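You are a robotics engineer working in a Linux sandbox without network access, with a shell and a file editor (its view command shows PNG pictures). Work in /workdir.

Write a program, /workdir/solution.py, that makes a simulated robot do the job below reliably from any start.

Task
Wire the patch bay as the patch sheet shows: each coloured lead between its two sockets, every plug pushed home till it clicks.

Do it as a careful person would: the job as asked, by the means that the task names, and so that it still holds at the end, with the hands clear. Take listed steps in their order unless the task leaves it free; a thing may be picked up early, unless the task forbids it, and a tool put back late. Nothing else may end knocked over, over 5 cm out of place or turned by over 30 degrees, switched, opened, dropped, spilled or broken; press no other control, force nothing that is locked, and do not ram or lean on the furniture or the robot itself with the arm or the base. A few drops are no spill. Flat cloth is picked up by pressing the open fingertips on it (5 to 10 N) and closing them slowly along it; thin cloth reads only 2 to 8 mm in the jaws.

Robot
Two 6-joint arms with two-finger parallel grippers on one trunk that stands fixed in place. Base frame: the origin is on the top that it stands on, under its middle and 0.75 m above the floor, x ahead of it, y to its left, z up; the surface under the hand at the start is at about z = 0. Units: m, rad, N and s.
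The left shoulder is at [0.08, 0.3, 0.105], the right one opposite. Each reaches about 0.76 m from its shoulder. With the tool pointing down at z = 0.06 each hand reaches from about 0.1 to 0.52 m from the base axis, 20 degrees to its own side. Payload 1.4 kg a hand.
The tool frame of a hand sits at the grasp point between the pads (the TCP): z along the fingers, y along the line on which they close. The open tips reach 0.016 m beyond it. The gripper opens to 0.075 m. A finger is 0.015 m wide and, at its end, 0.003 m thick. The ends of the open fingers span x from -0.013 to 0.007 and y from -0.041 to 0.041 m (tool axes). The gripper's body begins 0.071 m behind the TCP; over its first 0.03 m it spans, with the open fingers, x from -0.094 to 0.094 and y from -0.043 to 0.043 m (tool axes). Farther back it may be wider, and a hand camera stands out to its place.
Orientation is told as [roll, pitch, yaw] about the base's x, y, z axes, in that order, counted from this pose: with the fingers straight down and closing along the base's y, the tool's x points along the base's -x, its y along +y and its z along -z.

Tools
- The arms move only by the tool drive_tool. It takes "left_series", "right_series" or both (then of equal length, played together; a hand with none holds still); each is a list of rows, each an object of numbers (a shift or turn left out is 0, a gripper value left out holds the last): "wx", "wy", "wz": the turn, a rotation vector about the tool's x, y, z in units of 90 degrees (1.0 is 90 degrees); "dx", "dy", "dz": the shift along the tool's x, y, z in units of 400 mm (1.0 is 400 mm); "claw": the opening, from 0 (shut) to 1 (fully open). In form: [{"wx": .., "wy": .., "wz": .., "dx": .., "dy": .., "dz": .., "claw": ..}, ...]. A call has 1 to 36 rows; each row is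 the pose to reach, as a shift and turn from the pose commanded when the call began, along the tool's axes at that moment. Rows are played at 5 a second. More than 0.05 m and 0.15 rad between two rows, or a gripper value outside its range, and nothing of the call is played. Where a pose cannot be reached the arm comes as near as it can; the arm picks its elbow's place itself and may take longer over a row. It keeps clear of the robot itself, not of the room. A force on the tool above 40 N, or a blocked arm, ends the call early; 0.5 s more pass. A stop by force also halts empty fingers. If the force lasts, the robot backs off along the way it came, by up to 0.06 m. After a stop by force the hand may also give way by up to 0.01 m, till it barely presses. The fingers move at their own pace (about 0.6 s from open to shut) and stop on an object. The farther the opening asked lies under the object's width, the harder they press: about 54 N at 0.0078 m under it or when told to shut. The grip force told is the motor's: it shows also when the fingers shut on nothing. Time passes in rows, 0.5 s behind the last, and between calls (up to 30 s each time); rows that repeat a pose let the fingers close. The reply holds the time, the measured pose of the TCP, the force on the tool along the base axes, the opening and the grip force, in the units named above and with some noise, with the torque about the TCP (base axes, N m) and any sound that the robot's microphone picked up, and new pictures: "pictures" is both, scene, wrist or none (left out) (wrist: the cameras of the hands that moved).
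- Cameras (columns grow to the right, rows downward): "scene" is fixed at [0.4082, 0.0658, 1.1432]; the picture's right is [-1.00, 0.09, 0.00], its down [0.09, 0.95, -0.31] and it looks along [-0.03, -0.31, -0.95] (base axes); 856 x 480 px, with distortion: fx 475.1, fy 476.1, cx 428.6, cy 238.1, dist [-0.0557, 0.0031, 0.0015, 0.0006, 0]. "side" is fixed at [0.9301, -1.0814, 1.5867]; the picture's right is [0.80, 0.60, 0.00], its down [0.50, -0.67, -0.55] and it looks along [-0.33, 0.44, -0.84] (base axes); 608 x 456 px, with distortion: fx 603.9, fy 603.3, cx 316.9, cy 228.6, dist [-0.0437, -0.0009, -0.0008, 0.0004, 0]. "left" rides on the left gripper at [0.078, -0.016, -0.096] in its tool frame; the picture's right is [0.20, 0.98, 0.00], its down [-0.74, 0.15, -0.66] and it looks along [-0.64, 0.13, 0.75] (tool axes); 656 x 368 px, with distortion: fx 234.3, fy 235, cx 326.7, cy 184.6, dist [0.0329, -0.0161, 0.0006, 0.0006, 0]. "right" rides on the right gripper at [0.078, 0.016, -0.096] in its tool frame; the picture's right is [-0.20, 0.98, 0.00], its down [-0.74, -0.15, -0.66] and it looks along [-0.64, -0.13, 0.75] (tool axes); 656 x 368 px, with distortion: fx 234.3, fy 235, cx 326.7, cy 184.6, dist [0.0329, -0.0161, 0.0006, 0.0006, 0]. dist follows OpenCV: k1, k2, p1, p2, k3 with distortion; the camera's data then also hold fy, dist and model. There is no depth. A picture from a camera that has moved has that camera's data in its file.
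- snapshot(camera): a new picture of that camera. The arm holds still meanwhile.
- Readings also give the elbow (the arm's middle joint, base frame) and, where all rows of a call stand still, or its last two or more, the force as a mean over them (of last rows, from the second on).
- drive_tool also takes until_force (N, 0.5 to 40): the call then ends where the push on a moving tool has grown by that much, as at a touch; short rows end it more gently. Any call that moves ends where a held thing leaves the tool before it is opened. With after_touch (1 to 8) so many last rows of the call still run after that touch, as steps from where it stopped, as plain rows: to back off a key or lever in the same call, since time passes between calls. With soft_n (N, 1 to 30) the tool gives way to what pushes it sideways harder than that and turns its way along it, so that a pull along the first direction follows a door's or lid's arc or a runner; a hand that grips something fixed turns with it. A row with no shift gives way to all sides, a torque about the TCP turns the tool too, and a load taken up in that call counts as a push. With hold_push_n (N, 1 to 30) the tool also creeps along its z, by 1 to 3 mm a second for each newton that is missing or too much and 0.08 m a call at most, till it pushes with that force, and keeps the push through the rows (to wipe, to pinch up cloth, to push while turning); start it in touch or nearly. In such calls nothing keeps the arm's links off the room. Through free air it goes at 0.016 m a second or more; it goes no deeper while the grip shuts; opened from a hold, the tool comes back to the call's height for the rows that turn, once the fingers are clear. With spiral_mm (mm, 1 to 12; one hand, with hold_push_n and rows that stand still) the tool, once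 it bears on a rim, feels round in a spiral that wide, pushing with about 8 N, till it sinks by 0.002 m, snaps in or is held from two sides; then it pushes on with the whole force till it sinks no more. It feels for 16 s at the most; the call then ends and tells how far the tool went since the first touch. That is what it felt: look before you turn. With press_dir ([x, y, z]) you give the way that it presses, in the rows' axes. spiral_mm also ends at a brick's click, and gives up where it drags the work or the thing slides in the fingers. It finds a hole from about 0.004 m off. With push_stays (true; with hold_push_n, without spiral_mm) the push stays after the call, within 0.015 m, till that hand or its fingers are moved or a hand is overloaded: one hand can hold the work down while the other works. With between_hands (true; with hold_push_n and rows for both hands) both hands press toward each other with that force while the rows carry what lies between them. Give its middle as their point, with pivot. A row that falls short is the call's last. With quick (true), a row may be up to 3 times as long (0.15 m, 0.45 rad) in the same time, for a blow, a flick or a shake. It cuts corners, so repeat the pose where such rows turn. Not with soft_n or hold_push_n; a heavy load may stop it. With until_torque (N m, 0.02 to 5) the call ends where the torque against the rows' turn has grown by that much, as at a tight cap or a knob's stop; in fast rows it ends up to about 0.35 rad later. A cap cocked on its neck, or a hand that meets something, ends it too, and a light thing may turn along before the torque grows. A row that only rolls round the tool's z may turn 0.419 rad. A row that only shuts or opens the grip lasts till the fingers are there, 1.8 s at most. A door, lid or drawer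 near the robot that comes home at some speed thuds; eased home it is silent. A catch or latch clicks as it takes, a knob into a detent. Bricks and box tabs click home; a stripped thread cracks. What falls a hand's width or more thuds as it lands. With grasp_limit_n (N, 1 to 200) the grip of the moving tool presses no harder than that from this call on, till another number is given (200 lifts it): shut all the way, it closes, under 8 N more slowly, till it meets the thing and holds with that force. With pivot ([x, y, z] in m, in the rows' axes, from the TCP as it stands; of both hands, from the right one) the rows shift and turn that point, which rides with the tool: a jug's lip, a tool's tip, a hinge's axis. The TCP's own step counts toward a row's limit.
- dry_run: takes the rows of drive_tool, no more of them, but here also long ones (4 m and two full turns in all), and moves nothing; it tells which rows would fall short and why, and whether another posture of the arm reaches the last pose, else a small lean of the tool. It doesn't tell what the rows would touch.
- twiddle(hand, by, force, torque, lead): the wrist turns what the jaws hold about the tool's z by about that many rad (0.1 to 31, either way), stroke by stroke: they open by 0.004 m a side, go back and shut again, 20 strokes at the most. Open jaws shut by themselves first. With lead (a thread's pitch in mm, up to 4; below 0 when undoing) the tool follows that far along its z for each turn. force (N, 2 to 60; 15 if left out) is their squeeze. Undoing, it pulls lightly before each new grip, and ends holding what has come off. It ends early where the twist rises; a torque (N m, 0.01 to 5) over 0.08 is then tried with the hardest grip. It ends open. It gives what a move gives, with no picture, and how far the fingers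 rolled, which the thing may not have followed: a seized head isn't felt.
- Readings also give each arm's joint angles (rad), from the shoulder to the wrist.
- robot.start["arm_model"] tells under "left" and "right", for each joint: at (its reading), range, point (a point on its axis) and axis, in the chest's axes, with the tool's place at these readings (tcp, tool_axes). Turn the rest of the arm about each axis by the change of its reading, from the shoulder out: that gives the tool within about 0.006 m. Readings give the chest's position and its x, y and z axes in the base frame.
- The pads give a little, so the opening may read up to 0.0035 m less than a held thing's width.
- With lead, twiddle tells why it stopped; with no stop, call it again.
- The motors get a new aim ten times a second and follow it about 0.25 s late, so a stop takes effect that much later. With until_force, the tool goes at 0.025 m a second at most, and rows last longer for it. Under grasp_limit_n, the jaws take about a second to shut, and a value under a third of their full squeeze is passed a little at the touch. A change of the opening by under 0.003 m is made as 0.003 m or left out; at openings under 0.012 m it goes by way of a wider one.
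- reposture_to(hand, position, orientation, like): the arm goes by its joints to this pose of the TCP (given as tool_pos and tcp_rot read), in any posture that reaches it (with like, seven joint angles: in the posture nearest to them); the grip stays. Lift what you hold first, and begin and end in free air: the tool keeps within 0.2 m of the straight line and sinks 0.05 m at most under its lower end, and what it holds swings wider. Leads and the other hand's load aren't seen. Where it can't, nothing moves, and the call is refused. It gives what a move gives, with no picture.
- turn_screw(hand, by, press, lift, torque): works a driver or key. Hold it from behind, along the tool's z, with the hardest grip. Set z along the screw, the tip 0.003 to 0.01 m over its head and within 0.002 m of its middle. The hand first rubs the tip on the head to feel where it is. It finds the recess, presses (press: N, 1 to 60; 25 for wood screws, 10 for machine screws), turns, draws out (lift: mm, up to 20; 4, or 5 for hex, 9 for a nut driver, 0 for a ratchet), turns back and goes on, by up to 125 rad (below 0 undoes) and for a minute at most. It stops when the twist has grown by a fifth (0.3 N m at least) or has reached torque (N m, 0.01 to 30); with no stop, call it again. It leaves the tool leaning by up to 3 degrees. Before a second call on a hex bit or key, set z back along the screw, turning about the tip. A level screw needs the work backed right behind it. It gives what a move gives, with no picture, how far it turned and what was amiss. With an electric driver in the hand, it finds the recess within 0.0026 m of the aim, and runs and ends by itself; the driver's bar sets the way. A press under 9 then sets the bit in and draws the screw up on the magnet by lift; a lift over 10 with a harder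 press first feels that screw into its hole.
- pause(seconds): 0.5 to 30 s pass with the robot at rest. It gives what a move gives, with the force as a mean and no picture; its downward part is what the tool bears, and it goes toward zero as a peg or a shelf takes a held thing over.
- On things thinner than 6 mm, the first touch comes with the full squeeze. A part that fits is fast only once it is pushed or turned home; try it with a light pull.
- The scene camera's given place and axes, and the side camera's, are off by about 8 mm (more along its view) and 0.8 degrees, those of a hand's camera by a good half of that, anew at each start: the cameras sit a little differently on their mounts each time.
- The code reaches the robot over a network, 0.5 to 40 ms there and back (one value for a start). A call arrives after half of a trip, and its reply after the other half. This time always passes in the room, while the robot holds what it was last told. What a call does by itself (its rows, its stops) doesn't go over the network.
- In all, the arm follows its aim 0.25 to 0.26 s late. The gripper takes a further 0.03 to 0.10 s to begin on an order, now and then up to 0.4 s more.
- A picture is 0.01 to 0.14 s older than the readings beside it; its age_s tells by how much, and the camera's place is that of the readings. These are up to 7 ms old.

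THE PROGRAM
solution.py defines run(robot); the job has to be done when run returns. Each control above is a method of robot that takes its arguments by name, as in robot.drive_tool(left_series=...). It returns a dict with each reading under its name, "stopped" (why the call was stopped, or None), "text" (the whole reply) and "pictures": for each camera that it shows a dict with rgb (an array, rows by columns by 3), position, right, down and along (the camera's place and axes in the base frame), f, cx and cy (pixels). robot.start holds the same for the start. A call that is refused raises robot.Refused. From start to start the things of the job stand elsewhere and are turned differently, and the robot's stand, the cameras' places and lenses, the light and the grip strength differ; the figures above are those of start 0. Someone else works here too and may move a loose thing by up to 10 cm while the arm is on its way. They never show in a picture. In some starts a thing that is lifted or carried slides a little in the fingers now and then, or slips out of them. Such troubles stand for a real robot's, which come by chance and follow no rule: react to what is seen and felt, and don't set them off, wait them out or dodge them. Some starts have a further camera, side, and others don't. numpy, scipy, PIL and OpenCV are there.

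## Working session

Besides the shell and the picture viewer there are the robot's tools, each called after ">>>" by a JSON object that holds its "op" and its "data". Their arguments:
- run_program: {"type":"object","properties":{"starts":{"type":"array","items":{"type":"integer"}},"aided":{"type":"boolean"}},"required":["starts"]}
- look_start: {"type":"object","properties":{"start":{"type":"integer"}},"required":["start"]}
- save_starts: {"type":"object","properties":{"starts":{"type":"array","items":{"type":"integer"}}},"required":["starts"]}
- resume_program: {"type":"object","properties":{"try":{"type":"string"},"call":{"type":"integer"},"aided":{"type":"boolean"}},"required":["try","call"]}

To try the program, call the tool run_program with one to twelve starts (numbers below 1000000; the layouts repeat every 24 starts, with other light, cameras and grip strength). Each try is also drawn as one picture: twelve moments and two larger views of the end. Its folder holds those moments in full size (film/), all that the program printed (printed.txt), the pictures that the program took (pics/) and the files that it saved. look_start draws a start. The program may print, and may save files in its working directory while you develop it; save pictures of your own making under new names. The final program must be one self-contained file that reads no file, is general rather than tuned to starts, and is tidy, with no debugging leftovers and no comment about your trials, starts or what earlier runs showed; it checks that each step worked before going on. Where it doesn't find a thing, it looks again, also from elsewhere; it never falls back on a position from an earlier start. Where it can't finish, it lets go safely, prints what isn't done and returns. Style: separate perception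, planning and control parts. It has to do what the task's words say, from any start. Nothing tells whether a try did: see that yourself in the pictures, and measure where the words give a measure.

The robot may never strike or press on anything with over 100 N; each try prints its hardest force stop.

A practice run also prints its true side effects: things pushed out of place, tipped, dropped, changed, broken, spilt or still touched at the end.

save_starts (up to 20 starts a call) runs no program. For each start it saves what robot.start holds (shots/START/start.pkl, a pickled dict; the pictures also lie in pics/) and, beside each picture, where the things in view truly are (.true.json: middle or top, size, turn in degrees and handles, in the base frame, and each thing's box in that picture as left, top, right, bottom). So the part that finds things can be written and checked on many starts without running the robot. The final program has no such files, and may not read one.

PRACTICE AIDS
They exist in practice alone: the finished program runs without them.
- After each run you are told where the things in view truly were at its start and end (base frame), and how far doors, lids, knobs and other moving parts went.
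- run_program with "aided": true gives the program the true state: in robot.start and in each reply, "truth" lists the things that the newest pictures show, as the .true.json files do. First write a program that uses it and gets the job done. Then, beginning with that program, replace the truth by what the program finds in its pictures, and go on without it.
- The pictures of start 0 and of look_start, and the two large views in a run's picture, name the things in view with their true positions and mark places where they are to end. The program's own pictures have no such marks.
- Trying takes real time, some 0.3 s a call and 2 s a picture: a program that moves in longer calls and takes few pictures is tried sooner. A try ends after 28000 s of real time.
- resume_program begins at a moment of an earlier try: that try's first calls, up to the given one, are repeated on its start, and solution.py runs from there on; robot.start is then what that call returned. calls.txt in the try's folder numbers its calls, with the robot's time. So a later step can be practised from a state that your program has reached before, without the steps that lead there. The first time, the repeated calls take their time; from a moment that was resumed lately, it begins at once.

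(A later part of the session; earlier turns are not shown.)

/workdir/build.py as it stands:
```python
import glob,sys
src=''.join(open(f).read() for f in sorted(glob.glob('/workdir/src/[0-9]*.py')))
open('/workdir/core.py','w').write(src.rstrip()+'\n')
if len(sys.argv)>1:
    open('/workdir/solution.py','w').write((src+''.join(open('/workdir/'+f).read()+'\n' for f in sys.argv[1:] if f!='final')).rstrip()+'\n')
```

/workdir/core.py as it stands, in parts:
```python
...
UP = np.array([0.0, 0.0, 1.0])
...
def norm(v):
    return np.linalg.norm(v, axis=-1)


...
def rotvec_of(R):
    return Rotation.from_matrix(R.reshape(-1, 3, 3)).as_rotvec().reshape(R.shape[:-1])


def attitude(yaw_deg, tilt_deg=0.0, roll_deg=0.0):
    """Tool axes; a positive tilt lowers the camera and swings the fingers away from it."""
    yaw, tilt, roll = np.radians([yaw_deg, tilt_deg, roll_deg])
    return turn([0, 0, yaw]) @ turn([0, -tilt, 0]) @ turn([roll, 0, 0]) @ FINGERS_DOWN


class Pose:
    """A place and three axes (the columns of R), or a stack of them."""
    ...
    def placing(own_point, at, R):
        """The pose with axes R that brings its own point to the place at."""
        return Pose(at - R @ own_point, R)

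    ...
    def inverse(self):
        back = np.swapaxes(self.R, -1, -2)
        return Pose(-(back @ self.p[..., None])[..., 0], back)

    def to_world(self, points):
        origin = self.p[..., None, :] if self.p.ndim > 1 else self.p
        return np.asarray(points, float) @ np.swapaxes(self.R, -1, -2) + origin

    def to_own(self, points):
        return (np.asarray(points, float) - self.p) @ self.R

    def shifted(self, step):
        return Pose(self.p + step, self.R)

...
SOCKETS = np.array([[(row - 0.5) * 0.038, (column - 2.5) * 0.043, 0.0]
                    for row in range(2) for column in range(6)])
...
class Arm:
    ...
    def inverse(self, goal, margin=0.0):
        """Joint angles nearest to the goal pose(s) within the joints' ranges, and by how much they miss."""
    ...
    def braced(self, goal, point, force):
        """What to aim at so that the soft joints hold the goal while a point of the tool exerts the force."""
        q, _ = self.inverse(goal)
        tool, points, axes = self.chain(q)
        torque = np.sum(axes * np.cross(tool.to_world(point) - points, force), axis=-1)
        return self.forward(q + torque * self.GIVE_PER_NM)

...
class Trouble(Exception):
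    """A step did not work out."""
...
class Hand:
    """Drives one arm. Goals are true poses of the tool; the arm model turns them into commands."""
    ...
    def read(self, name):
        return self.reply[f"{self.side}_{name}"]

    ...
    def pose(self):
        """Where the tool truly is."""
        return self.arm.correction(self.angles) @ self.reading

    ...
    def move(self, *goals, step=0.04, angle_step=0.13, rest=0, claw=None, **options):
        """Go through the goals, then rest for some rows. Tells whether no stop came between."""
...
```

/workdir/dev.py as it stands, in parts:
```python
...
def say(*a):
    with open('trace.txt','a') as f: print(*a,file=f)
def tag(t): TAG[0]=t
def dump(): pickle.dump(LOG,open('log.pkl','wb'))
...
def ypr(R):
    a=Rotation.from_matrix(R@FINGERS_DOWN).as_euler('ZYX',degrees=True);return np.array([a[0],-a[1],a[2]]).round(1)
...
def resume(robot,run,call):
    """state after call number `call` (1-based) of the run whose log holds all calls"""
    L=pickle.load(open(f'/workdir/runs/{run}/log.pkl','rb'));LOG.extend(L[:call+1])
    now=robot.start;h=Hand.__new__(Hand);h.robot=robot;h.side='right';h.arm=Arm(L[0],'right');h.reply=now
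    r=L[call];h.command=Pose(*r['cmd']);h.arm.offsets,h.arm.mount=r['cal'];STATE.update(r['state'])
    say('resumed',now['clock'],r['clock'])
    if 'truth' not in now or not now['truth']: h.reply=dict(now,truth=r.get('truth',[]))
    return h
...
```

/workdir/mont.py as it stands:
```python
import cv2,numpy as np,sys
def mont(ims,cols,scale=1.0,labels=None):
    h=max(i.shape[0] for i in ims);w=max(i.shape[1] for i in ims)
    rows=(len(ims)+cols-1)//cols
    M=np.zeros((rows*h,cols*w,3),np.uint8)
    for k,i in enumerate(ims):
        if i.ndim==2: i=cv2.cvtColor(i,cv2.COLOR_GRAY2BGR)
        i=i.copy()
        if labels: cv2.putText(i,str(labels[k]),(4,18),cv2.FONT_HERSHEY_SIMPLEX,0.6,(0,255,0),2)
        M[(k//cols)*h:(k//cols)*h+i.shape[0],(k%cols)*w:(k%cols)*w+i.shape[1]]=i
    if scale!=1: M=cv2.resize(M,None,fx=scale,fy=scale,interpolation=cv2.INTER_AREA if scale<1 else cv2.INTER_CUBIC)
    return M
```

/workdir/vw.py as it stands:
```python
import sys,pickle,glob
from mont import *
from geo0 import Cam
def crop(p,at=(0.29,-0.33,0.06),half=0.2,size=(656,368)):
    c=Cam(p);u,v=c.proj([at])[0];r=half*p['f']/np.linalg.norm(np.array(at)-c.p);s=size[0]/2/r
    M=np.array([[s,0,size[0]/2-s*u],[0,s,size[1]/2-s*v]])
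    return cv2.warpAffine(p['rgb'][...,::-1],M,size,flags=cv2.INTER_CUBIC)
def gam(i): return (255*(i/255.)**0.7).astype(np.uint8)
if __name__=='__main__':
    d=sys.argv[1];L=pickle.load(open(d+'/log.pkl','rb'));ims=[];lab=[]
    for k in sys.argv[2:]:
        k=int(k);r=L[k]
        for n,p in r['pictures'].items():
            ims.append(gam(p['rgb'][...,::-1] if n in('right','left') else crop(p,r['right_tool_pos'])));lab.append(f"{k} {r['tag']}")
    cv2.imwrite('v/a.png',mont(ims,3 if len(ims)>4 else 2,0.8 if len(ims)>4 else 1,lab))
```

```bash
cd /workdir; cat > sh.sh <<'E'
#!/bin/bash
# compact trace
sed -e 's/  */ /g; s/\[ /[/g; s/\. / /g; s/\.\]/]/g; s/ g=[0-9.]* / /; s/right hand out of reach, approached as far as the arm can/OUT/' $1/trace.txt | tail -n +${2:-1} | head -n ${3:-400} | cut -c1-200
E
chmod +x sh.sh; ./sh.sh runs/015_start0
```

```text
resumed 37.5 37.5
20 [relax] t=38.6 p=[299.3 -227.2 83.8] [-0.4 56.8 0.6] e=[1.4 0.1 2.7] [0.4 -0.5 -0.1] F=[-3.4, 0.1, 2.7] w=0.0127 
21 [relax] t=40.0 p=[299.1 -227.3 84 ] [-0.5 56.8 0.7] e=[1.3 -0 2.9] [0.5 -0.5 -0.2] F=[0.4, 0.4, 0.3] w=0.0247 
 own [3 1.2 13.7] theta 58.0 dy -0.01 tip [308 -226 36] | c=[309 -226 74] d=[-0.02 -0 -1 ] | c=[308 -181 74] d=[-0.03 -0 -1 ]
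22 [back] t=41.0 p=[273.2 -228 95.3] [0.8 55.9 -0.5] e=[0.3 -0.6 -2.5] [-0.2 0.4 0.2] F=[0.6, -0.9, -1.1] w=0.0247 
 own [-2.5 1.8 41.6] theta 57.0 dy 0.0 tip [308 -226 36] | c=[309 -226 74] d=[-0.02 -0 -1 ] | c=[308 -181 74] d=[-0.03 -0 -1 ]
second [0.308 -0.181 0.074] [-0.0349 -0.0006 -0.9994]
23 [near] t=42.3 p=[270.1 -178.3 109.4] [-4.8 51.9 0.1] e=[-1.3 -0.6 -0.5] [0.1 0.1 0.3] F=[0.7, -1.4, -1.7] w=0.0336 
 own [4.4 0.4 51.8] theta 54.0 dy -0.0 tip [307 -181 36] | c=[308 -181 74] d=[-0.03 -0 -1 ] | c=[309 -226 74] d=[-0.02 -0 -1 ]
24 [near] t=43.9 p=[298.4 -179.2 90.3] [-5.4 52.3 0.5] e=[-0.4 1 1.9] [0.3 -0.3 -0.1] F=[-0.3, -0.1, -0.3] w=0.0336 
 own [6.9 -1.1 17.6] theta 54.0 dy -0.01 tip [307 -181 36] | c=[308 -181 74] d=[-0.03 -0 -1 ] | c=[309 -226 74] d=[-0.02 -0 -1 ]
25 [grip] t=45.5 p=[297.6 -181.5 88.3] [-4.6 52 -1 ] e=[-1.3 -1.4 -0.1] [-0.6 0.1 -0.3] F=[-0.6, -0.2, 0.7] w=0.0127 
 own [4.2 0.7 17.8] theta 53.0 dy 0.01 tip [308 -182 36] | c=[309 -182 74] d=[-0.02 -0 -1 ] | c=[309 -226 74] d=[-0.02 -0 -1 ]
26 [carry] t=47.0 p=[261.2 -180.9 109.2] [0.3 52.7 0.2] e=[1.9 2.9 -0.4] [0.1 0.3 0.4] F=[0.7, 0.2, 0.1] w=0.0127 
27 [hover] t=48.0 p=[259.3 -182.6 104.9] [0.5 52.5 -0.2] e=[-0 1.1 -1.7] [-0.1 0.4 0.4] F=[-0.1, -0.7, 0.2] w=0.0127 
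 own [4.7 1.6 18.3] theta 53.0 dy 0.0 tip [271 -181 52] | c=[271 -181 90] d=[0 0 -1] | c=[308 -227 74] d=[-0.03 -0 -1 ]
28 [align] t=48.9 p=[258.4 -184.6 103.2] [0.5 52.5 -0 ] e=[-0.9 1.1 -0.9] [-0 0.4 0.4] F=[0.6, 1.3, 0.1] w=0.0127 
 own [5 1.5 18.4] theta 52.0 dy -0.01 tip [270 -183 50] | c=[270 -183 88] d=[0.01 -0.01 -1 ] | c=[308 -227 74] d=[-0.03 -0 -1 ]
29 [peck] t=50.5 p=[257.8 -184.5 95.1] [-0.2 52.5 0.4] e=[3.4 4.5 5.9] [1.5 -1.3 -0.3] F=[1.6, 0.1, 1.6] w=0.0127 
 own [4.6 1.4 18.8] theta 52.0 dy -0.0 tip [271 -183 42] | c=[270 -183 80] d=[0.02 0 -1 ] | c=[308 -227 74] d=[-0.03 -0 -1 ]
30 [push3] t=51.6 p=[257.9 -184.1 89 ] [-0.7 52.6 0.9] e=[8.7 8.4 11.6] [3 -3 -0.8] F=[3.2, 0.1, 1.0] w=0.0127 
 own [4.5 1 18.7] theta 53.0 dy -0.01 tip [270 -183 36] | c=[270 -183 74] d=[0 0 -1] | c=[308 -227 74] d=[-0.03 -0 -1 ]
31 [push5] t=52.8 p=[258 -184.4 85.5] [-0.5 52.4 0.5] e=[16.1 13.3 22.8] [4.4 -5.2 -1.5] F=[0.6, 0.5, 5.7] w=0.0127 
 own [3.4 1.3 17.7] theta 52.0 dy -0.01 tip [270 -183 33] | c=[270 -183 72] d=[0 0 -1] | c=[308 -226 74] d=[-0.03 -0.01 -1 ]
32 [relax] t=53.9 p=[259 -184.3 87.3] [-0.7 52.5 0.8] e=[1 0.1 1.8] [0.1 -0.1 -0 ] F=[-1.6, 0.3, 0.5] w=0.0127 
33 [relax] t=54.8 p=[258.9 -184 87.3] [-0.7 52.5 0.8] e=[0.9 0.4 1.8] [0.1 -0.1 -0 ] F=[0.0, -0.1, 0.7] w=0.0249 
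 own [2.6 1.9 18.5] theta 53.0 dy -0.04 tip [272 -183 36] | c=[272 -182 74] d=[0 -0.03 -1 ] | c=[308 -226 74] d=[-0.03 -0.01 -1 ]
34 [steepen] t=56.5 p=[264.5 -181.3 92 ] [-0.1 27 -0.3] e=[-0.7 0.6 -0.6] [-0.3 0 -0.2] F=[-1.3, -0.5, -1.5] w=0.0249 
 own [0.6 -0.6 19.9] theta 30.0 dy 0.0 tip [271 -182 36] | c=[273 -182 74] d=[-0.05 0 -1 ] | c=[308 -227 74] d=[-0.03 -0 -1 ]
35 [grip] t=57.9 p=[264.2 -182.7 92.3] [-0.2 27 -0.3] e=[-1 -0.8 -0.3] [-0.3 0 -0.4] F=[0.3, -0.1, 0.2] w=0.0127 
 own [0.5 0.8 20.3] theta 31.0 dy -0.03 tip [271 -183 36] | c=[273 -182 74] d=[-0.06 -0.03 -1 ] | c=[308 -227 74] d=[-0.03 0 -1 ]
36 [home10] t=59.5 p=[263.2 -182.7 86.6] [0 27 -0.2] e=[13.9 7.6 19.5] [2 -4.2 0 ] F=[-1.3, -0.4, 9.7] w=0.0127 
 own [-1.2 0.7 19.3] theta 30.0 dy 0.0 tip [271 -182 32] | c=[273 -182 70] d=[-0.05 0 -1 ] | c=[308 -227 74] d=[-0.03 0 -1 ]
37 [home15] t=60.6 p=[262 -183.5 80.7] [-0.2 27.3 -0.2] e=[20.5 10.8 27.3] [3 -6.5 -0.3] F=[-3.5, -1.4, 17.5] w=0.0127 
 own [-2.2 1.6 17.7] theta 29.0 dy 0.0 tip [271 -182 28] | c=[272 -182 66] d=[-0.03 0 -1 ] | c=[308 -227 74] d=[-0.03 0 -1 ]
38 [home20] t=61.8 p=[260.5 -184.5 76.5] [0 27.4 -0.2] e=[27.2 14.1 36.5] [3.9 -8.7 -0.2] F=[-5.7, -1.1, 24.3] w=0.0127 
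 own [-4.4 2.6 16.4] theta 29.0 dy 0.0 tip [271 -182 26] | c=[272 -182 64] d=[-0.03 0 -1 ] | c=[308 -227 74] d=[-0.03 0 -1 ]
39 [home25] t=63.0 p=[260 -185 73.4] [0.3 27.3 -0.4] e=[35 17.9 44.7] [4.8 -10.7 -0 ] F=[-8.6, -1.7, 28.7] w=0.0127 
 own [-5.5 3.1 15.7] theta 29.0 dy 0.01 tip [271 -182 24] | c=[272 -182 62] d=[-0.03 0 -1 ] | c=[308 -227 74] d=[-0.03 0 -1 ]
40 [relax] t=64.1 p=[261.9 -182.7 78.3] [-0.3 28.6 0.3] e=[2.1 2.5 4.9] [0.6 -1.3 -0.4] F=[-1.3, -0.7, 4.4] w=0.0127 
41 [relax] t=65.7 p=[262 -182.6 78.5] [-0.3 28.6 0.3] e=[2.2 2.5 5.1] [0.6 -1.3 -0.4] F=[0.7, 0.1, 1.1] w=0.0249 
 own [-0.4 0.6 20.1] theta 29.0 dy -0.0 tip [272 -182 22] | c=[272 -182 61] d=[0 0 -1] | c=[308 -227 74] d=[-0.03 0 -1 ]
42 [flatten] t=67.0 p=[258.5 -183.4 89.7] [0.2 49.7 0.2] e=[-0.7 -0.4 0.1] [0.1 0.3 0.4] F=[0.0, 0.6, 1.0] w=0.0249 
 own [13.8 1.3 28.1] theta 51.0 dy -0.0 tip [270 -182 23] | c=[271 -182 61] d=[-0.02 0 -1 ] | c=[308 -226 74] d=[0.02 0.02 -1 ]
43 [back] t=67.8 p=[244 -183.2 101.7] [0.2 49.9 -0 ] e=[0.1 -0.2 -0.8] [-0 0.1 0.1] F=[0.8, -1.6, -2.0] w=0.0249 
 own [13.8 1.1 46.9] theta 51.0 dy 0.0 tip [270 -182 23] | c=[271 -182 61] d=[-0.02 0 -1 ] | c=[308 -226 74] d=[0.02 0.02 -1 ]
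44 [to first] t=70.0 p=[296 -227.3 89.8] [-0.1 50.1 -0.2] e=[-1.2 -1.3 0.2] [-0.1 -0.1 -0.3] F=[-0.7, 0.5, 0.6] w=0.0249 
 own [4.5 1.4 19.4] theta 52.0 dy -0.01 tip [307 -226 36] | c=[308 -226 74] d=[-0.03 -0.01 -1 ] | c=[271 -182 61] d=[-0.02 0 -1 ]
45 [steepen] t=71.7 p=[298.7 -226.3 88.8] [0.2 26.7 -0.3] e=[-2.6 -0.4 -3.8] [-0.3 0.3 0.1] F=[-1.1, 0.6, -0.5] w=0.0249 
 own [-2.5 -0.6 17.9] theta 29.0 dy -0.01 tip [308 -227 36] | c=[309 -227 74] d=[-0.03 -0.01 -1 ] | c=[271 -182 61] d=[-0.02 0 -1 ]
46 [grip] t=73.1 p=[298.9 -226.7 89.2] [-0.1 26.6 0.1] e=[-2.4 -0.8 -3.4] [0.1 0.4 -0 ] F=[-1.4, -1.4, -0.3] w=0.0125 
 own [-3.1 1.7 18.6] theta 27.0 dy -0.0 tip [310 -225 36] | c=[310 -225 74] d=[0 0 -1] | c=[271 -182 61] d=[-0.02 0 -1 ]
47 [home10] t=74.8 p=[298.1 -227.2 79.8] [-0 26.4 0.2] e=[16.7 4.5 16.9] [1.4 -4.5 -0.1] F=[-0.8, 0.5, 9.5] w=0.0125 
 own [-4.5 2.1 17.7] theta 26.0 dy -0.0 tip [310 -225 28] | c=[310 -225 66] d=[0 0 -1] | c=[271 -182 61] d=[-0.02 0 -1 ]
48 [home15] t=76.2 p=[297.4 -226.6 67.6] [0.1 26.7 0.2] e=[25.6 7.8 22.5] [2 -7.2 -0 ] F=[-2.4, 0.0, 11.4] w=0.0125 heard: snap
 own [-4.3 1.5 17.4] theta 28.0 dy -0.0 tip [308 -225 16] | c=[309 -225 54] d=[-0.02 0 -1 ] | c=[271 -182 61] d=[-0.02 0 -1 ]
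49 [relax] t=77.2 p=[298.3 -226.3 68.4] [-0 26.9 0.3] e=[0.9 0.3 0.8] [0.1 -0.2 -0.1] F=[-0.8, -0.2, -0.4] w=0.0125 
50 [relax] t=78.3 p=[298 -226.7 68.1] [-0.1 26.9 0.4] e=[0.6 -0.1 0.5] [0.1 -0.2 -0.1] F=[0.6, 0.9, 0.2] w=0.0245 
 own [-3.5 1.6 17.6] theta 28.0 dy -0.01 tip [308 -225 16] | c=[309 -225 54] d=[-0.02 0 -1 ] | c=[271 -182 61] d=[-0.02 0 -1 ]
51 [flatten] t=79.8 p=[297 -226.2 90.4] [-0 49.5 0 ] e=[-0.2 -0.2 0.7] [0 0.5 0 ] F=[0.9, 0.3, 0.5] w=0.0245 
 own [19.8 1.2 32.7] theta 50.0 dy -0.01 tip [308 -225 16] | c=[309 -225 54] d=[-0.02 -0.01 -1 ] | c=[271 -182 61] d=[-0.02 0 -1 ]
52 [back] t=80.8 p=[255.4 -233.3 98.4] [3 46.1 -3.6] e=[-11.4 -7.5 -17.2] [-2.6 3.9 0.3] F=[3.0, -1.1, -5.8] w=0.0245 
 own [14.3 52.8 35.8] theta 47.0 dy 0.04 tip [270 -182 23] | c=[271 -182 61] d=[-0.02 -0 -1 ] | c=[309 -225 54] d=[0.02 0 -1 ]
pick yaw 19.855214369321057 [np.float64(7.0), np.float64(-4.0), np.float64(-11.0), np.float64(-14.0)]
53 [purple over] t=84.5 p=[378 -587.6 249.4] [-20.9 35.1 -0.1] e=[-3.3 1.4 -0.6] [-0.1 -0.1 0 ] F=[2.9, -2.3, 2.4] w=0.0336 
54 [purple over] t=86.8 p=[376.6 -588 79.7] [20 -3.8 0.3] e=[-1.8 2 0.4] [0.4 -0.1 0.1] F=[-1.8, 0.3, -1.0] w=0.0336 
55 [purple over] t=88.2 p=[378 -589.7 38.1] [20.1 -13.7 0.1] e=[-2.4 -0.4 3.4] [0.2 -0.2 0.2] F=[3.5, -3.2, 0.9] w=0.0336 
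 own [1 -0.5 32.3] theta 76.0 dy 0.0 tip [334 -606 7] | c=[370 -593 7] d=[-0.94 -0.34 -0 ] | c=[386 -638 7] d=[-0.95 -0.32 -0 ]
56 [down] t=89.1 p=[378.8 -588.9 37.6] [20.1 -13.6 0.1] e=[-1.6 0.4 3.2] [0.3 -0.3 0.2] F=[0.1, 0.3, -0.9] w=0.0336 STOP 2 (right hand): 
57 [grip] t=90.6 p=[380.1 -589.6 40 ] [19.7 -13.9 -0.2] e=[-0.4 -0.4 4.6] [-0.2 -0.2 -0.1] F=[-1.7, 1.7, -1.1] w=0.0 
 own [2.4 0.4 34.6] theta 76.0 dy -0.0 tip [334 -606 7] | c=[370 -593 7] d=[-0.94 -0.34 -0 ] | c=[386 -638 7] d=[-0.95 -0.32 -0 ]
58 [drag] t=92.6 p=[310.2 -580.3 41.5] [34.8 -14.1 0.3] e=[0.9 0.3 -0.5] [0.1 0.3 -0.2] F=[1.2, -0.8, 0.5] w=0.0 
 own [-49 -44.7 23.1] theta 76.0 dy 0.26 tip [334 -606 7] | c=[370 -593 7] d=[-0.94 -0.34 -0 ] | c=[386 -638 7] d=[-0.95 -0.32 -0 ]
59 [drag] t=93.8 p=[309.7 -580.7 41.1] [34.8 -13.8 0.3] e=[0.4 -0.1 -0.9] [0.3 0.1 -0.2] F=[0.0, 0.2, 0.9] w=0.019 
60 [tilt] t=94.9 p=[312.6 -577.1 49.9] [35 -33.6 -0.1] e=[-0.2 1 2.3] [0.1 -0.3 0.1] F=[-4.1, 1.3, -0.2] w=0.019 
 own [-55.3 -45.9 14.8] theta 56.0 dy 0.26 tip [334 -606 7] | c=[370 -593 7] d=[-0.94 -0.34 -0 ] | c=[386 -638 7] d=[-0.95 -0.32 -0 ]
61 [down] t=96.2 p=[311.8 -577.8 45.3] [34.9 -33.8 -0 ] e=[-1.1 0.3 0 ] [0.1 -0.1 -0.1] F=[-0.1, -0.8, 0.1] w=0.019 STOP 4 (right hand): 
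62 [grip] t=97.5 p=[312 -577.4 46.3] [35 -33.8 0.2] e=[-1 0.7 0 ] [0.3 -0 -0.1] F=[-0.6, 0.7, -0.1] w=0.0 
 own [-53.9 -46.1 11.1] theta 56.0 dy 0.26 tip [334 -606 7] | c=[370 -593 7] d=[-0.94 -0.34 -0 ] | c=[386 -638 7] d=[-0.95 -0.32 -0 ]
63 [raise] t=102.1 p=[330.3 -526.8 25.3] [-23.9 55.3 -2 ] e=[-3.5 -5.3 5.3] [-0.7 1.2 -0.6] F=[-3.9, -1.3, 11.6] w=0.0 
 own [-20.9 -42.2 63.8] theta 144.0 dy -0.71 tip [334 -606 7] | c=[370 -593 7] d=[-0.94 -0.34 -0 ] | c=[386 -638 7] d=[-0.95 -0.32 -0 ]
64 [lift] t=105.5 p=[331.9 -521.2 311.9] [-25.1 56 0.1] e=[-1.9 0.4 2 ] [0.1 0.1 -0 ] F=[0.4, 1.0, -1.5] w=0.0 
 own [216.5 -49.2 224.2] theta 146.0 dy -0.71 tip [334 -606 7] | c=[370 -593 7] d=[-0.94 -0.34 -0 ] | c=[386 -638 7] d=[-0.95 -0.32 -0 ]
65 [carry] t=110.3 p=[299.1 -117.9 309.4] [-20.4 56.9 3.6] e=[-0.7 -2.1 0.9] [-0 0.3 0.1] F=[0.4, -2.0, -2.6] w=0.0 
 own [126.4 -442.3 332.6] theta 148.0 dy -0.61 tip [334 -606 7] | c=[370 -593 7] d=[-0.94 -0.34 -0 ] | c=[386 -638 7] d=[-0.95 -0.32 -0 ]
66 [lower] t=112.8 p=[318 -111.4 176.8] [-40.8 55.9 2.1] e=[-2 0.4 2.5] [-0 -0.4 0.6] F=[-0.1, 0.2, 0.4] w=0.0 
 own [-57.5 -345.1 375.5] theta 148.0 dy -0.86 tip [334 -606 7] | c=[370 -593 7] d=[-0.94 -0.34 -0 ] | c=[386 -638 7] d=[-0.95 -0.32 -0 ]
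67 [lower] t=114.4 p=[313.5 -116.2 116.8] [-41.2 56.2 0.2] e=[-1 0.6 1.9] [0 -0.1 -0.1] F=[0.8, 0.7, 0.9] w=0.0 
 own [-107.4 -322.6 356.4] theta 146.0 dy -0.87 tip [334 -606 7] | c=[370 -593 7] d=[-0.94 -0.34 -0 ] | c=[386 -638 7] d=[-0.95 -0.32 -0 ]
68 [hover] t=116.2 p=[308.3 -121.3 59.1] [-41.5 56.2 0.6] e=[-1.2 1.1 5.2] [0.2 -0.2 -0 ] F=[-0.6, 0.4, 0.3] w=0.0 
 own [-156.5 -315.7 323.8] theta 147.0 dy -0.87 tip [334 -606 7] | c=[370 -593 7] d=[-0.94 -0.34 -0 ] | c=[386 -638 7] d=[-0.95 -0.32 -0 ]
69 [align] t=124.0 p=[303.4 18.1 69.4] [-39.9 54 2.9] e=[1.2 -0.5 2.3] [-0.1 -0.2 -0.1] F=[-0.7, -1.6, -0.6] w=0.0 
70 [align] t=131.7 p=[294.3 146.9 73.5] [-42.3 49.5 19 ] e=[-0.6 0 -3.5] [0.2 0.3 -0.2] F=[-0.9, -6.7, -0.8] w=0.0 
71 [align] t=139.5 p=[275.9 225.8 74.1] [-46.7 45.9 34.4] e=[0 1.4 2.3] [0.1 0.3 -0.1] F=[0.2, -3.4, -1.2] w=0.0 
72 [align] t=140.8 p=[272.4 228.3 74.9] [-46.4 46.3 35.1] e=[-1.3 0.7 4.1] [0.6 0.1 -0 ] F=[-0.8, -1.3, 0.2] w=0.0 
 own [-408.9 -707.5 145.1] theta 160.0 dy -0.58 tip [334 -606 7] | c=[370 -593 7] d=[-0.94 -0.34 -0 ] | c=[386 -638 7] d=[-0.95 -0.32 -0 ]
73 [align] t=142.6 p=[272.6 244.7 75.2] [-46 45.9 37.3] e=[0.1 -0.5 3 ] [0.2 0.1 0 ] F=[0.0, 0.1, 0.0] w=0.0 OUT: row 6 (row 6: the arm would meet the other arm; short by 0.003 m and 0.017 rad)
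 own [-417.8 -727.4 110.2] theta 160.0 dy -0.55 tip [334 -606 7] | c=[370 -593 7] d=[-0.94 -0.34 -0 ] | c=[386 -638 7] d=[-0.95 -0.32 -0 ]
74 [align] t=143.4 p=[272.3 244.8 74.9] [-46 45.9 37.3] e=[-0.2 -0.7 2.6] [0.1 0.1 -0 ] F=[-0.3, 0.4, 0.2] w=0.0 OUT: row 1 (row 1: the arm would meet the other arm; short by 0.003 m and 0.017 rad)
 own [-418.2 -727.3 110.3] theta 160.0 dy -0.55 tip [334 -606 7] | c=[370 -593 7] d=[-0.94 -0.34 -0 ] | c=[386 -638 7] d=[-0.95 -0.32 -0 ]
75 [peck] t=145.0 p=[269.5 245.1 50.9] [-44.1 45.8 34.9] e=[0.3 0.2 -3.2] [-0.3 -0.2 -0.1] F=[-0.7, 1.5, -0.8] w=0.0 
 own [-425.6 -722.5 106.1] theta 158.0 dy -0.56 tip [334 -606 7] | c=[370 -593 7] d=[-0.94 -0.34 -0 ] | c=[386 -638 7] d=[-0.95 -0.32 -0 ]
76 [push3] t=146.6 p=[264.9 243.6 23.6] [-42.4 45 33.2] e=[-0.7 0.1 0.1] [0 -0.3 0.1] F=[0.4, 3.2, 0.3] w=0.0 
 own [-442.1 -712.4 90.4] theta 157.0 dy -0.56 tip [334 -606 7] | c=[370 -593 7] d=[-0.94 -0.34 -0 ] | c=[386 -638 7] d=[-0.95 -0.32 -0 ]
77 [push5] t=148.3 p=[264.9 243 20.5] [-44.4 45.2 35.8] e=[4.3 3 37.8] [2.1 -3.8 -0.3] F=[-1.6, 0.0, 7.7] w=0.0 
 own [-455.2 -704.4 81.8] theta 159.0 dy -0.55 tip [334 -606 7] | c=[370 -593 7] d=[-0.94 -0.34 -0 ] | c=[386 -638 7] d=[-0.95 -0.32 -0 ]
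78 [relax] t=149.3 p=[264.2 242.8 24.2] [-44.9 45.5 36.4] e=[-0.7 -0.2 3.7] [0.1 -0.5 -0.1] F=[-0.8, -3.3, -0.1] w=0.0 
79 [relax] t=150.4 p=[265.8 249.8 28.4] [-46.8 44.6 38.9] e=[0.9 6.9 8 ] [2.1 -1.1 -0.2] F=[-0.3, -0.5, 0.2] w=0.0249 
 own [-473.7 -701.5 71.7] theta 160.0 dy -0.54 tip [334 -606 7] | c=[370 -593 7] d=[-0.94 -0.34 -0 ] | c=[386 -638 7] d=[-0.95 -0.32 -0 ]
80 [back] t=151.2 p=[263.6 248.3 28.5] [-46.4 44.9 38.4] e=[3.1 5.6 5 ] [1.6 -1.1 -0.1] F=[1.6, 0.5, 0.4] w=0.0249 OUT: row 1 (row 1: the arm would meet the other arm; short by 0.01 m and 0.0 rad)
 own [-468.6 -703 76.3] theta 160.0 dy -0.54 tip [334 -606 7] | c=[370 -593 7] d=[-0.94 -0.34 -0 ] | c=[386 -638 7] d=[-0.95 -0.32 -0 ]
second [0.386 -0.638 0.007] [-0.9487 -0.3162 -0 ]
81 [near] t=158.3 p=[311.4 -106.3 75.9] [-30.4 37.1 48.4] e=[9.8 1.1 48.8] [22.4 -2 18.6] F=[-0.2, 2.9, 0.4] w=0.0338 stops so far: 1, the hardest at 44 N | STOP 33 (right hand): the force on the tool
 own [-195 -434 -136.6] theta 148.0 dy -0.22 tip [334 -606 7] | c=[370 -593 7] d=[-0.94 -0.34 -0 ] | c=[386 -638 7] d=[-0.95 -0.32 -0 ]
82 [near] t=160.3 p=[291.3 -92.7 93.9] [-21.1 27.2 60.5] e=[-11.2 14.9 66.8] [36.9 3.4 33.3] F=[-2.1, 3.0, 0.1] w=0.031 stops so far: 2, the hardest at 44 N | STOP 8 (right hand): the force on the too
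 own [-185.8 -383.8 -286.8] theta 138.0 dy -0.02 tip [334 -606 7] | c=[370 -593 7] d=[-0.94 -0.34 -0 ] | c=[386 -638 7] d=[-0.95 -0.32 -0 ]
83 [grip] t=161.9 p=[294.1 -94.1 90.5] [-20.9 29.3 59.1] e=[-8.4 13.5 63.4] [34.6 2.4 33.2] F=[-3.2, 3.1, 1.7] w=0.0 stops so far: 2, the hardest at 44 N
 own [-176.3 -392.4 -276.7] theta 139.0 dy -0.02 tip [334 -606 7] | c=[370 -593 7] d=[-0.94 -0.34 -0 ] | c=[386 -638 7] d=[-0.95 -0.32 -0 ]
```

```bash
cd /workdir && python3 vw.py runs/015_start0 34 42 44 45 51 52
```

```text
(no output)
```

View /workdir/v/a.png

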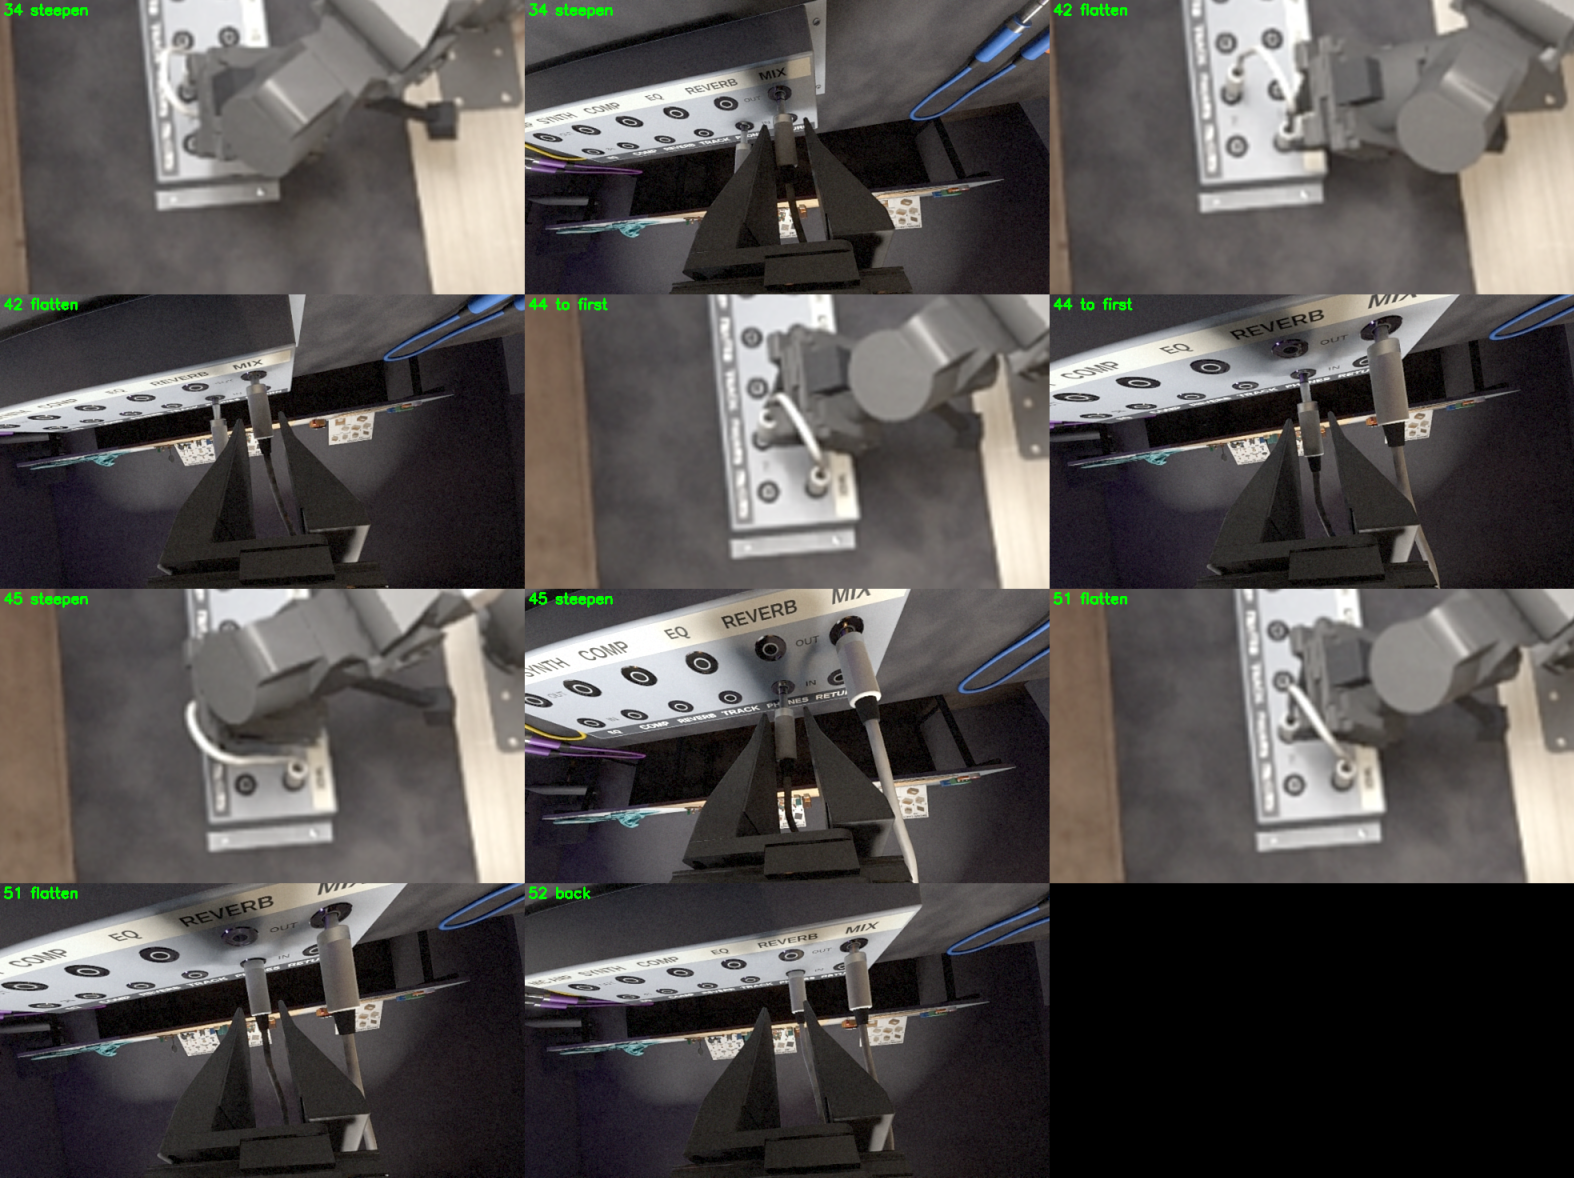

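```bash
cd /workdir && cat > e12.py <<'E'
import re
def dry(h,poses):
    rows=[]
    for P in poses:
        own=h.command.inverse()@P;v=np.concatenate([own.p/0.4,rotvec_of(own.R)/(np.pi/2)])
        rows.append(dict(zip(("dx","dy","dz","wx","wy","wz"),v.tolist())))
    return h.robot.dry_run(right_series=rows)
PADP=np.array([-0.004,0,0.012])
def main(robot):
    h=Hand(robot,'right');h.move(Pose([0.33,h.pose.p[1],0.13],attitude(0,5)),Pose([0.36,-0.3,0.12],attitude(0,30)))
    S=Pose([0.290,-0.2905,0.045]).to_world(SOCKETS);out=[];yaws=(-55,-40,-25,-10,10,25,40,55)
    for T,ks in ((54,(6,7,9,10,11,0,2,3,4,5)),(42,(6,7,9,10,11,0,2,3,4,5))):
        say('tilt',T,yaws)
        for k in ks:
            o=''
            for yaw in yaws:
                G=Pose.placing(PADP,S[k]+[0,0,0.027],attitude(yaw,T));Fs=np.arange(0,28,2)
                P=[h.arm.braced(G,PADP,-F*UP) for F in Fs];r=dry(h,P)
                m=re.search(r'\(row (\d+): ([^;]*); short by ([\d.]+) m',r['text'])
                o+=f' {Fs[int(m[1])-1]-2:3d}{"b" if "meet" in m[2] else "j"}' if m else '  ok '
                out.append((T,k,yaw,[(p.p,p.R) for p in P],r['text']))
            say('OI'[k//6]+str(k%6),o)
    pickle.dump(out,open('dry.pkl','wb'))
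E
python3 build.py dev.py e12.py
```

```text
(no output)
```

>>> {"op": "run_program", "data": {"starts": [0], "aided": true}}

```text
start 0: the program ran to its end; ended at 12 s after 161 calls; force stops 0; side effects: none; picture: runs/016_start0/film.png
truly, at the start (base frame, m): purple patch lead middle [0.471, -0.582, 0.0]; purple jack plug middle [0.386, -0.638, 0.007], turned 109.0 degrees; purple jack plug middle [0.37, -0.593, 0.007], turned 109.0 degrees; yellow patch lead middle [0.346, -0.536, 0.004]; yellow jack plug middle [0.245, -0.524, 0.007], turned 69.0 degrees; yellow jack plug middle [0.262, -0.479, 0.007], turned 70.0 degrees; white patch lead middle [0.282, -0.039, 0.004]; white jack plug middle [0.205, -0.106, 0.007], turned 118.0 degrees; white jack plug middle [0.183, -0.064, 0.007], turned 118.0 degrees; blue patch lead middle [0.397, 0.014, 0.004]; blue jack plug middle [0.295, 0.008, 0.007], turned 80.0 degrees; blue jack plug middle [0.304, 0.055, 0.007], turned 79.0 degrees; orange patch lead middle [0.285, 0.09, 0.004]; orange jack plug middle [0.183, 0.075, 0.007], turned 83.0 degrees; orange jack plug middle [0.189, 0.122, 0.007], turned 83.0 degrees; patch sheet middle [0.11, -0.58, 0.107], turned 89.0 degrees
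truly, at the end (base frame, m): purple patch lead middle [0.471, -0.582, 0.0]; purple jack plug middle [0.386, -0.638, 0.007], turned 109.0 degrees; purple jack plug middle [0.37, -0.593, 0.007], turned 109.0 degrees; yellow patch lead middle [0.346, -0.536, 0.004]; yellow jack plug middle [0.245, -0.524, 0.007], turned 69.0 degrees; yellow jack plug middle [0.262, -0.479, 0.007], turned 70.0 degrees; white patch lead middle [0.282, -0.039, 0.004]; white jack plug middle [0.205, -0.106, 0.007], turned 118.0 degrees; white jack plug middle [0.183, -0.064, 0.007], turned 118.0 degrees; blue patch lead middle [0.397, 0.014, 0.004]; blue jack plug middle [0.295, 0.008, 0.007], turned 80.0 degrees; blue jack plug middle [0.304, 0.055, 0.007], turned 79.0 degrees; orange patch lead middle [0.285, 0.09, 0.004]; orange jack plug middle [0.183, 0.075, 0.007], turned 83.0 degrees; orange jack plug middle [0.189, 0.122, 0.007], turned 83.0 degrees; burnt valve middle [0.2, 0.48, 0.044], turned 90.0 degrees
```

```bash
cd /workdir; cut -c1-200 runs/016_start0/trace.txt
```

```text
1 [] t=3.2 p=[ 359.4 -299.7  120.5] [ 0.2 29.6  0.3] e=[-0.5  0.3  0.5] [0.2 0.4 0.3] F=[1.3, -1.1, 0.4] w=0.075 g=0.0 
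tilt 54 (-55, -40, -25, -10, 10, 25, 40, 55)
I0   ok   18b  10b   8b  10b  24b  ok   ok 
I1   ok   16b  12b   6b   8b  12b  ok   ok 
I3   ok   ok   14b   8b   4b   6b  16b  ok 
I4   ok   ok   24b  10b   6b   6b  10b  24b
I5   ok   ok   ok   18b   8b   8b  10b  18b
O0   18b  10b   0b   0b   4b  ok   ok   ok 
O2   ok   14b   4b  -2b  -2b   4b  12b  ok 
O3   ok   ok    8b   2b  -2b  -2b   8b  ok 
O4   ok   ok   ok    4b   0b  -2b   0b  14b
O5   ok   ok   ok   16b   2b   2b   2b   8b
tilt 42 (-55, -40, -25, -10, 10, 25, 40, 55)
I0   ok   20b   8b   8b  20b  ok   ok   ok 
I1   ok   ok   10b   6b   8b  ok   ok   ok 
I3   ok   ok   ok   14b   4b   6b  18b  ok 
I4   ok   ok   ok   ok    8b   6b  10b  ok 
I5   ok   ok   ok   ok   18b  10b  10b  18b
O0   ok    8b   0b   0b  18b  ok   ok   ok 
O2   ok   24b  10b  -2b  -2b   2b  24b  ok 
O3   ok   ok   24b   6b  -2b  -2b   8b  ok 
O4   ok   ok   ok   24b   2b  -2b   0b  16b
O5   ok   ok   ok   ok   14b   2b   2b   8b
```

```bash
cd /workdir && cat > e14.py <<'E'
PADP=np.array([-0.004,0,0.012])
def dirof(th): return np.array([np.sin(th),0,np.cos(th)])
def tz(h,col='white'):
    t=min([t for t in h.reply['truth'] if t['name']==col+' jack plug'],key=lambda t:norm(np.array(t['centre'])-h.pose.p));say('     ',t['centre'],t['tilt'],'own',(h.pose.to_own(t['centre'])*1e3).round(1),'T',h.read('wrist_torque'));return t['centre'][2]
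def push(h,top,name,sign=1,Fs=(8,12,16,20,24),**o):
    z0=top.to_world(PADP)[2]
    for F in Fs:
        dz=h.pose.to_world(PADP)[2]-z0
        tag(f'{name}{F}');ok=h.move(h.arm.braced(top.shifted([0,0,dz-sign*0.003]),PADP,-sign*F*UP),step=0.02,rest=1,pictures='wrist',**o);z=tz(h)
        if not ok: raise Trouble('x')
        if sign>0 and 'snap' in h.reply['text'] or sign<0 and z>0.066: break
    tag('relax');h.move(h.pose,step=0.03,pictures='wrist');tz(h)
def main(robot):
    h=resume(robot,'013_start0',19);s=np.array([0.309,-0.226,0.045])
    tag('relax');h.move(h.pose,step=0.02)
    y,t,r=ypr(h.pose.R);pad=h.pose.to_world(PADP)
    for name,dt,dx,grip in (('plain',0,0,200),('tilt+3',3,0,200),('tilt-3',-3,0,200),('soft+3',3,0,22),('soft-3',-3,0,22)):
        top=Pose.placing(PADP,pad+attitude(-35)[:,0]*-1*(-0.04*np.radians(dt)),attitude(-35,57+dt))
        tag('yaw');h.move(top,step=0.01,angle_step=0.1,rest=1,pictures='wrist',claw=0,grasp_limit_n=grip);tz(h)
        push(h,h.pose,name)
        h.move(claw=0,grasp_limit_n=200,rest=1)
        push(h,h.pose,'pull',-1,(8,12,16,20))
        dump()
        tag('reset');h.move(Pose.placing(PADP,pad,attitude(-35,57)),step=0.01,rest=1,pictures='wrist');tz(h)
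E
python3 build.py dev.py e14.py
```

```text
(no output)
```

>>> {"op": "resume_program", "data": {"try": "013_start0", "call": 19, "aided": true}}

```text
start 0: the program ran to its end; ended at 104 s after 58 calls; force stops 0; side effects: pb white lead a is still touched; picture: runs/017_start0/film.png
truly, at the start (base frame, m): purple patch lead middle [0.471, -0.582, 0.0]; purple jack plug middle [0.386, -0.638, 0.007], turned 109.0 degrees; purple jack plug middle [0.37, -0.593, 0.007], turned 109.0 degrees; yellow patch lead middle [0.346, -0.536, 0.004]; yellow jack plug middle [0.245, -0.524, 0.007], turned 69.0 degrees; yellow jack plug middle [0.262, -0.479, 0.007], turned 70.0 degrees; white patch lead middle [0.282, -0.039, 0.004]; white jack plug middle [0.205, -0.106, 0.007], turned 118.0 degrees; white jack plug middle [0.183, -0.064, 0.007], turned 118.0 degrees; blue patch lead middle [0.397, 0.014, 0.004]; blue jack plug middle [0.295, 0.008, 0.007], turned 80.0 degrees; blue jack plug middle [0.304, 0.055, 0.007], turned 79.0 degrees; orange patch lead middle [0.285, 0.09, 0.004]; orange jack plug middle [0.183, 0.075, 0.007], turned 83.0 degrees; orange jack plug middle [0.189, 0.122, 0.007], turned 83.0 degrees; patch sheet middle [0.11, -0.58, 0.107], turned 89.0 degrees
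truly, at the end (base frame, m): purple patch lead middle [0.471, -0.582, 0.0]; purple jack plug middle [0.386, -0.638, 0.007], turned 109.0 degrees; purple jack plug middle [0.37, -0.593, 0.007], turned 109.0 degrees; yellow patch lead middle [0.346, -0.536, 0.004]; yellow jack plug middle [0.245, -0.524, 0.007], turned 69.0 degrees; yellow jack plug middle [0.262, -0.479, 0.007], turned 70.0 degrees; white patch lead middle [0.324, -0.199, 0.176]; white jack plug middle [0.314, -0.228, 0.084], turned 56.0 degrees; white jack plug middle [0.31, -0.182, 0.074], turned 89.0 degrees; blue patch lead middle [0.397, 0.014, 0.004]; blue jack plug middle [0.295, 0.008, 0.007], turned 80.0 degrees; blue jack plug middle [0.304, 0.055, 0.007], turned 79.0 degrees; orange patch lead middle [0.285, 0.09, 0.004]; orange jack plug middle [0.183, 0.075, 0.007], turned 83.0 degrees; orange jack plug middle [0.189, 0.122, 0.007], turned 83.0 degrees; burnt valve middle [0.2, 0.48, 0.044], turned 90.0 degrees
```

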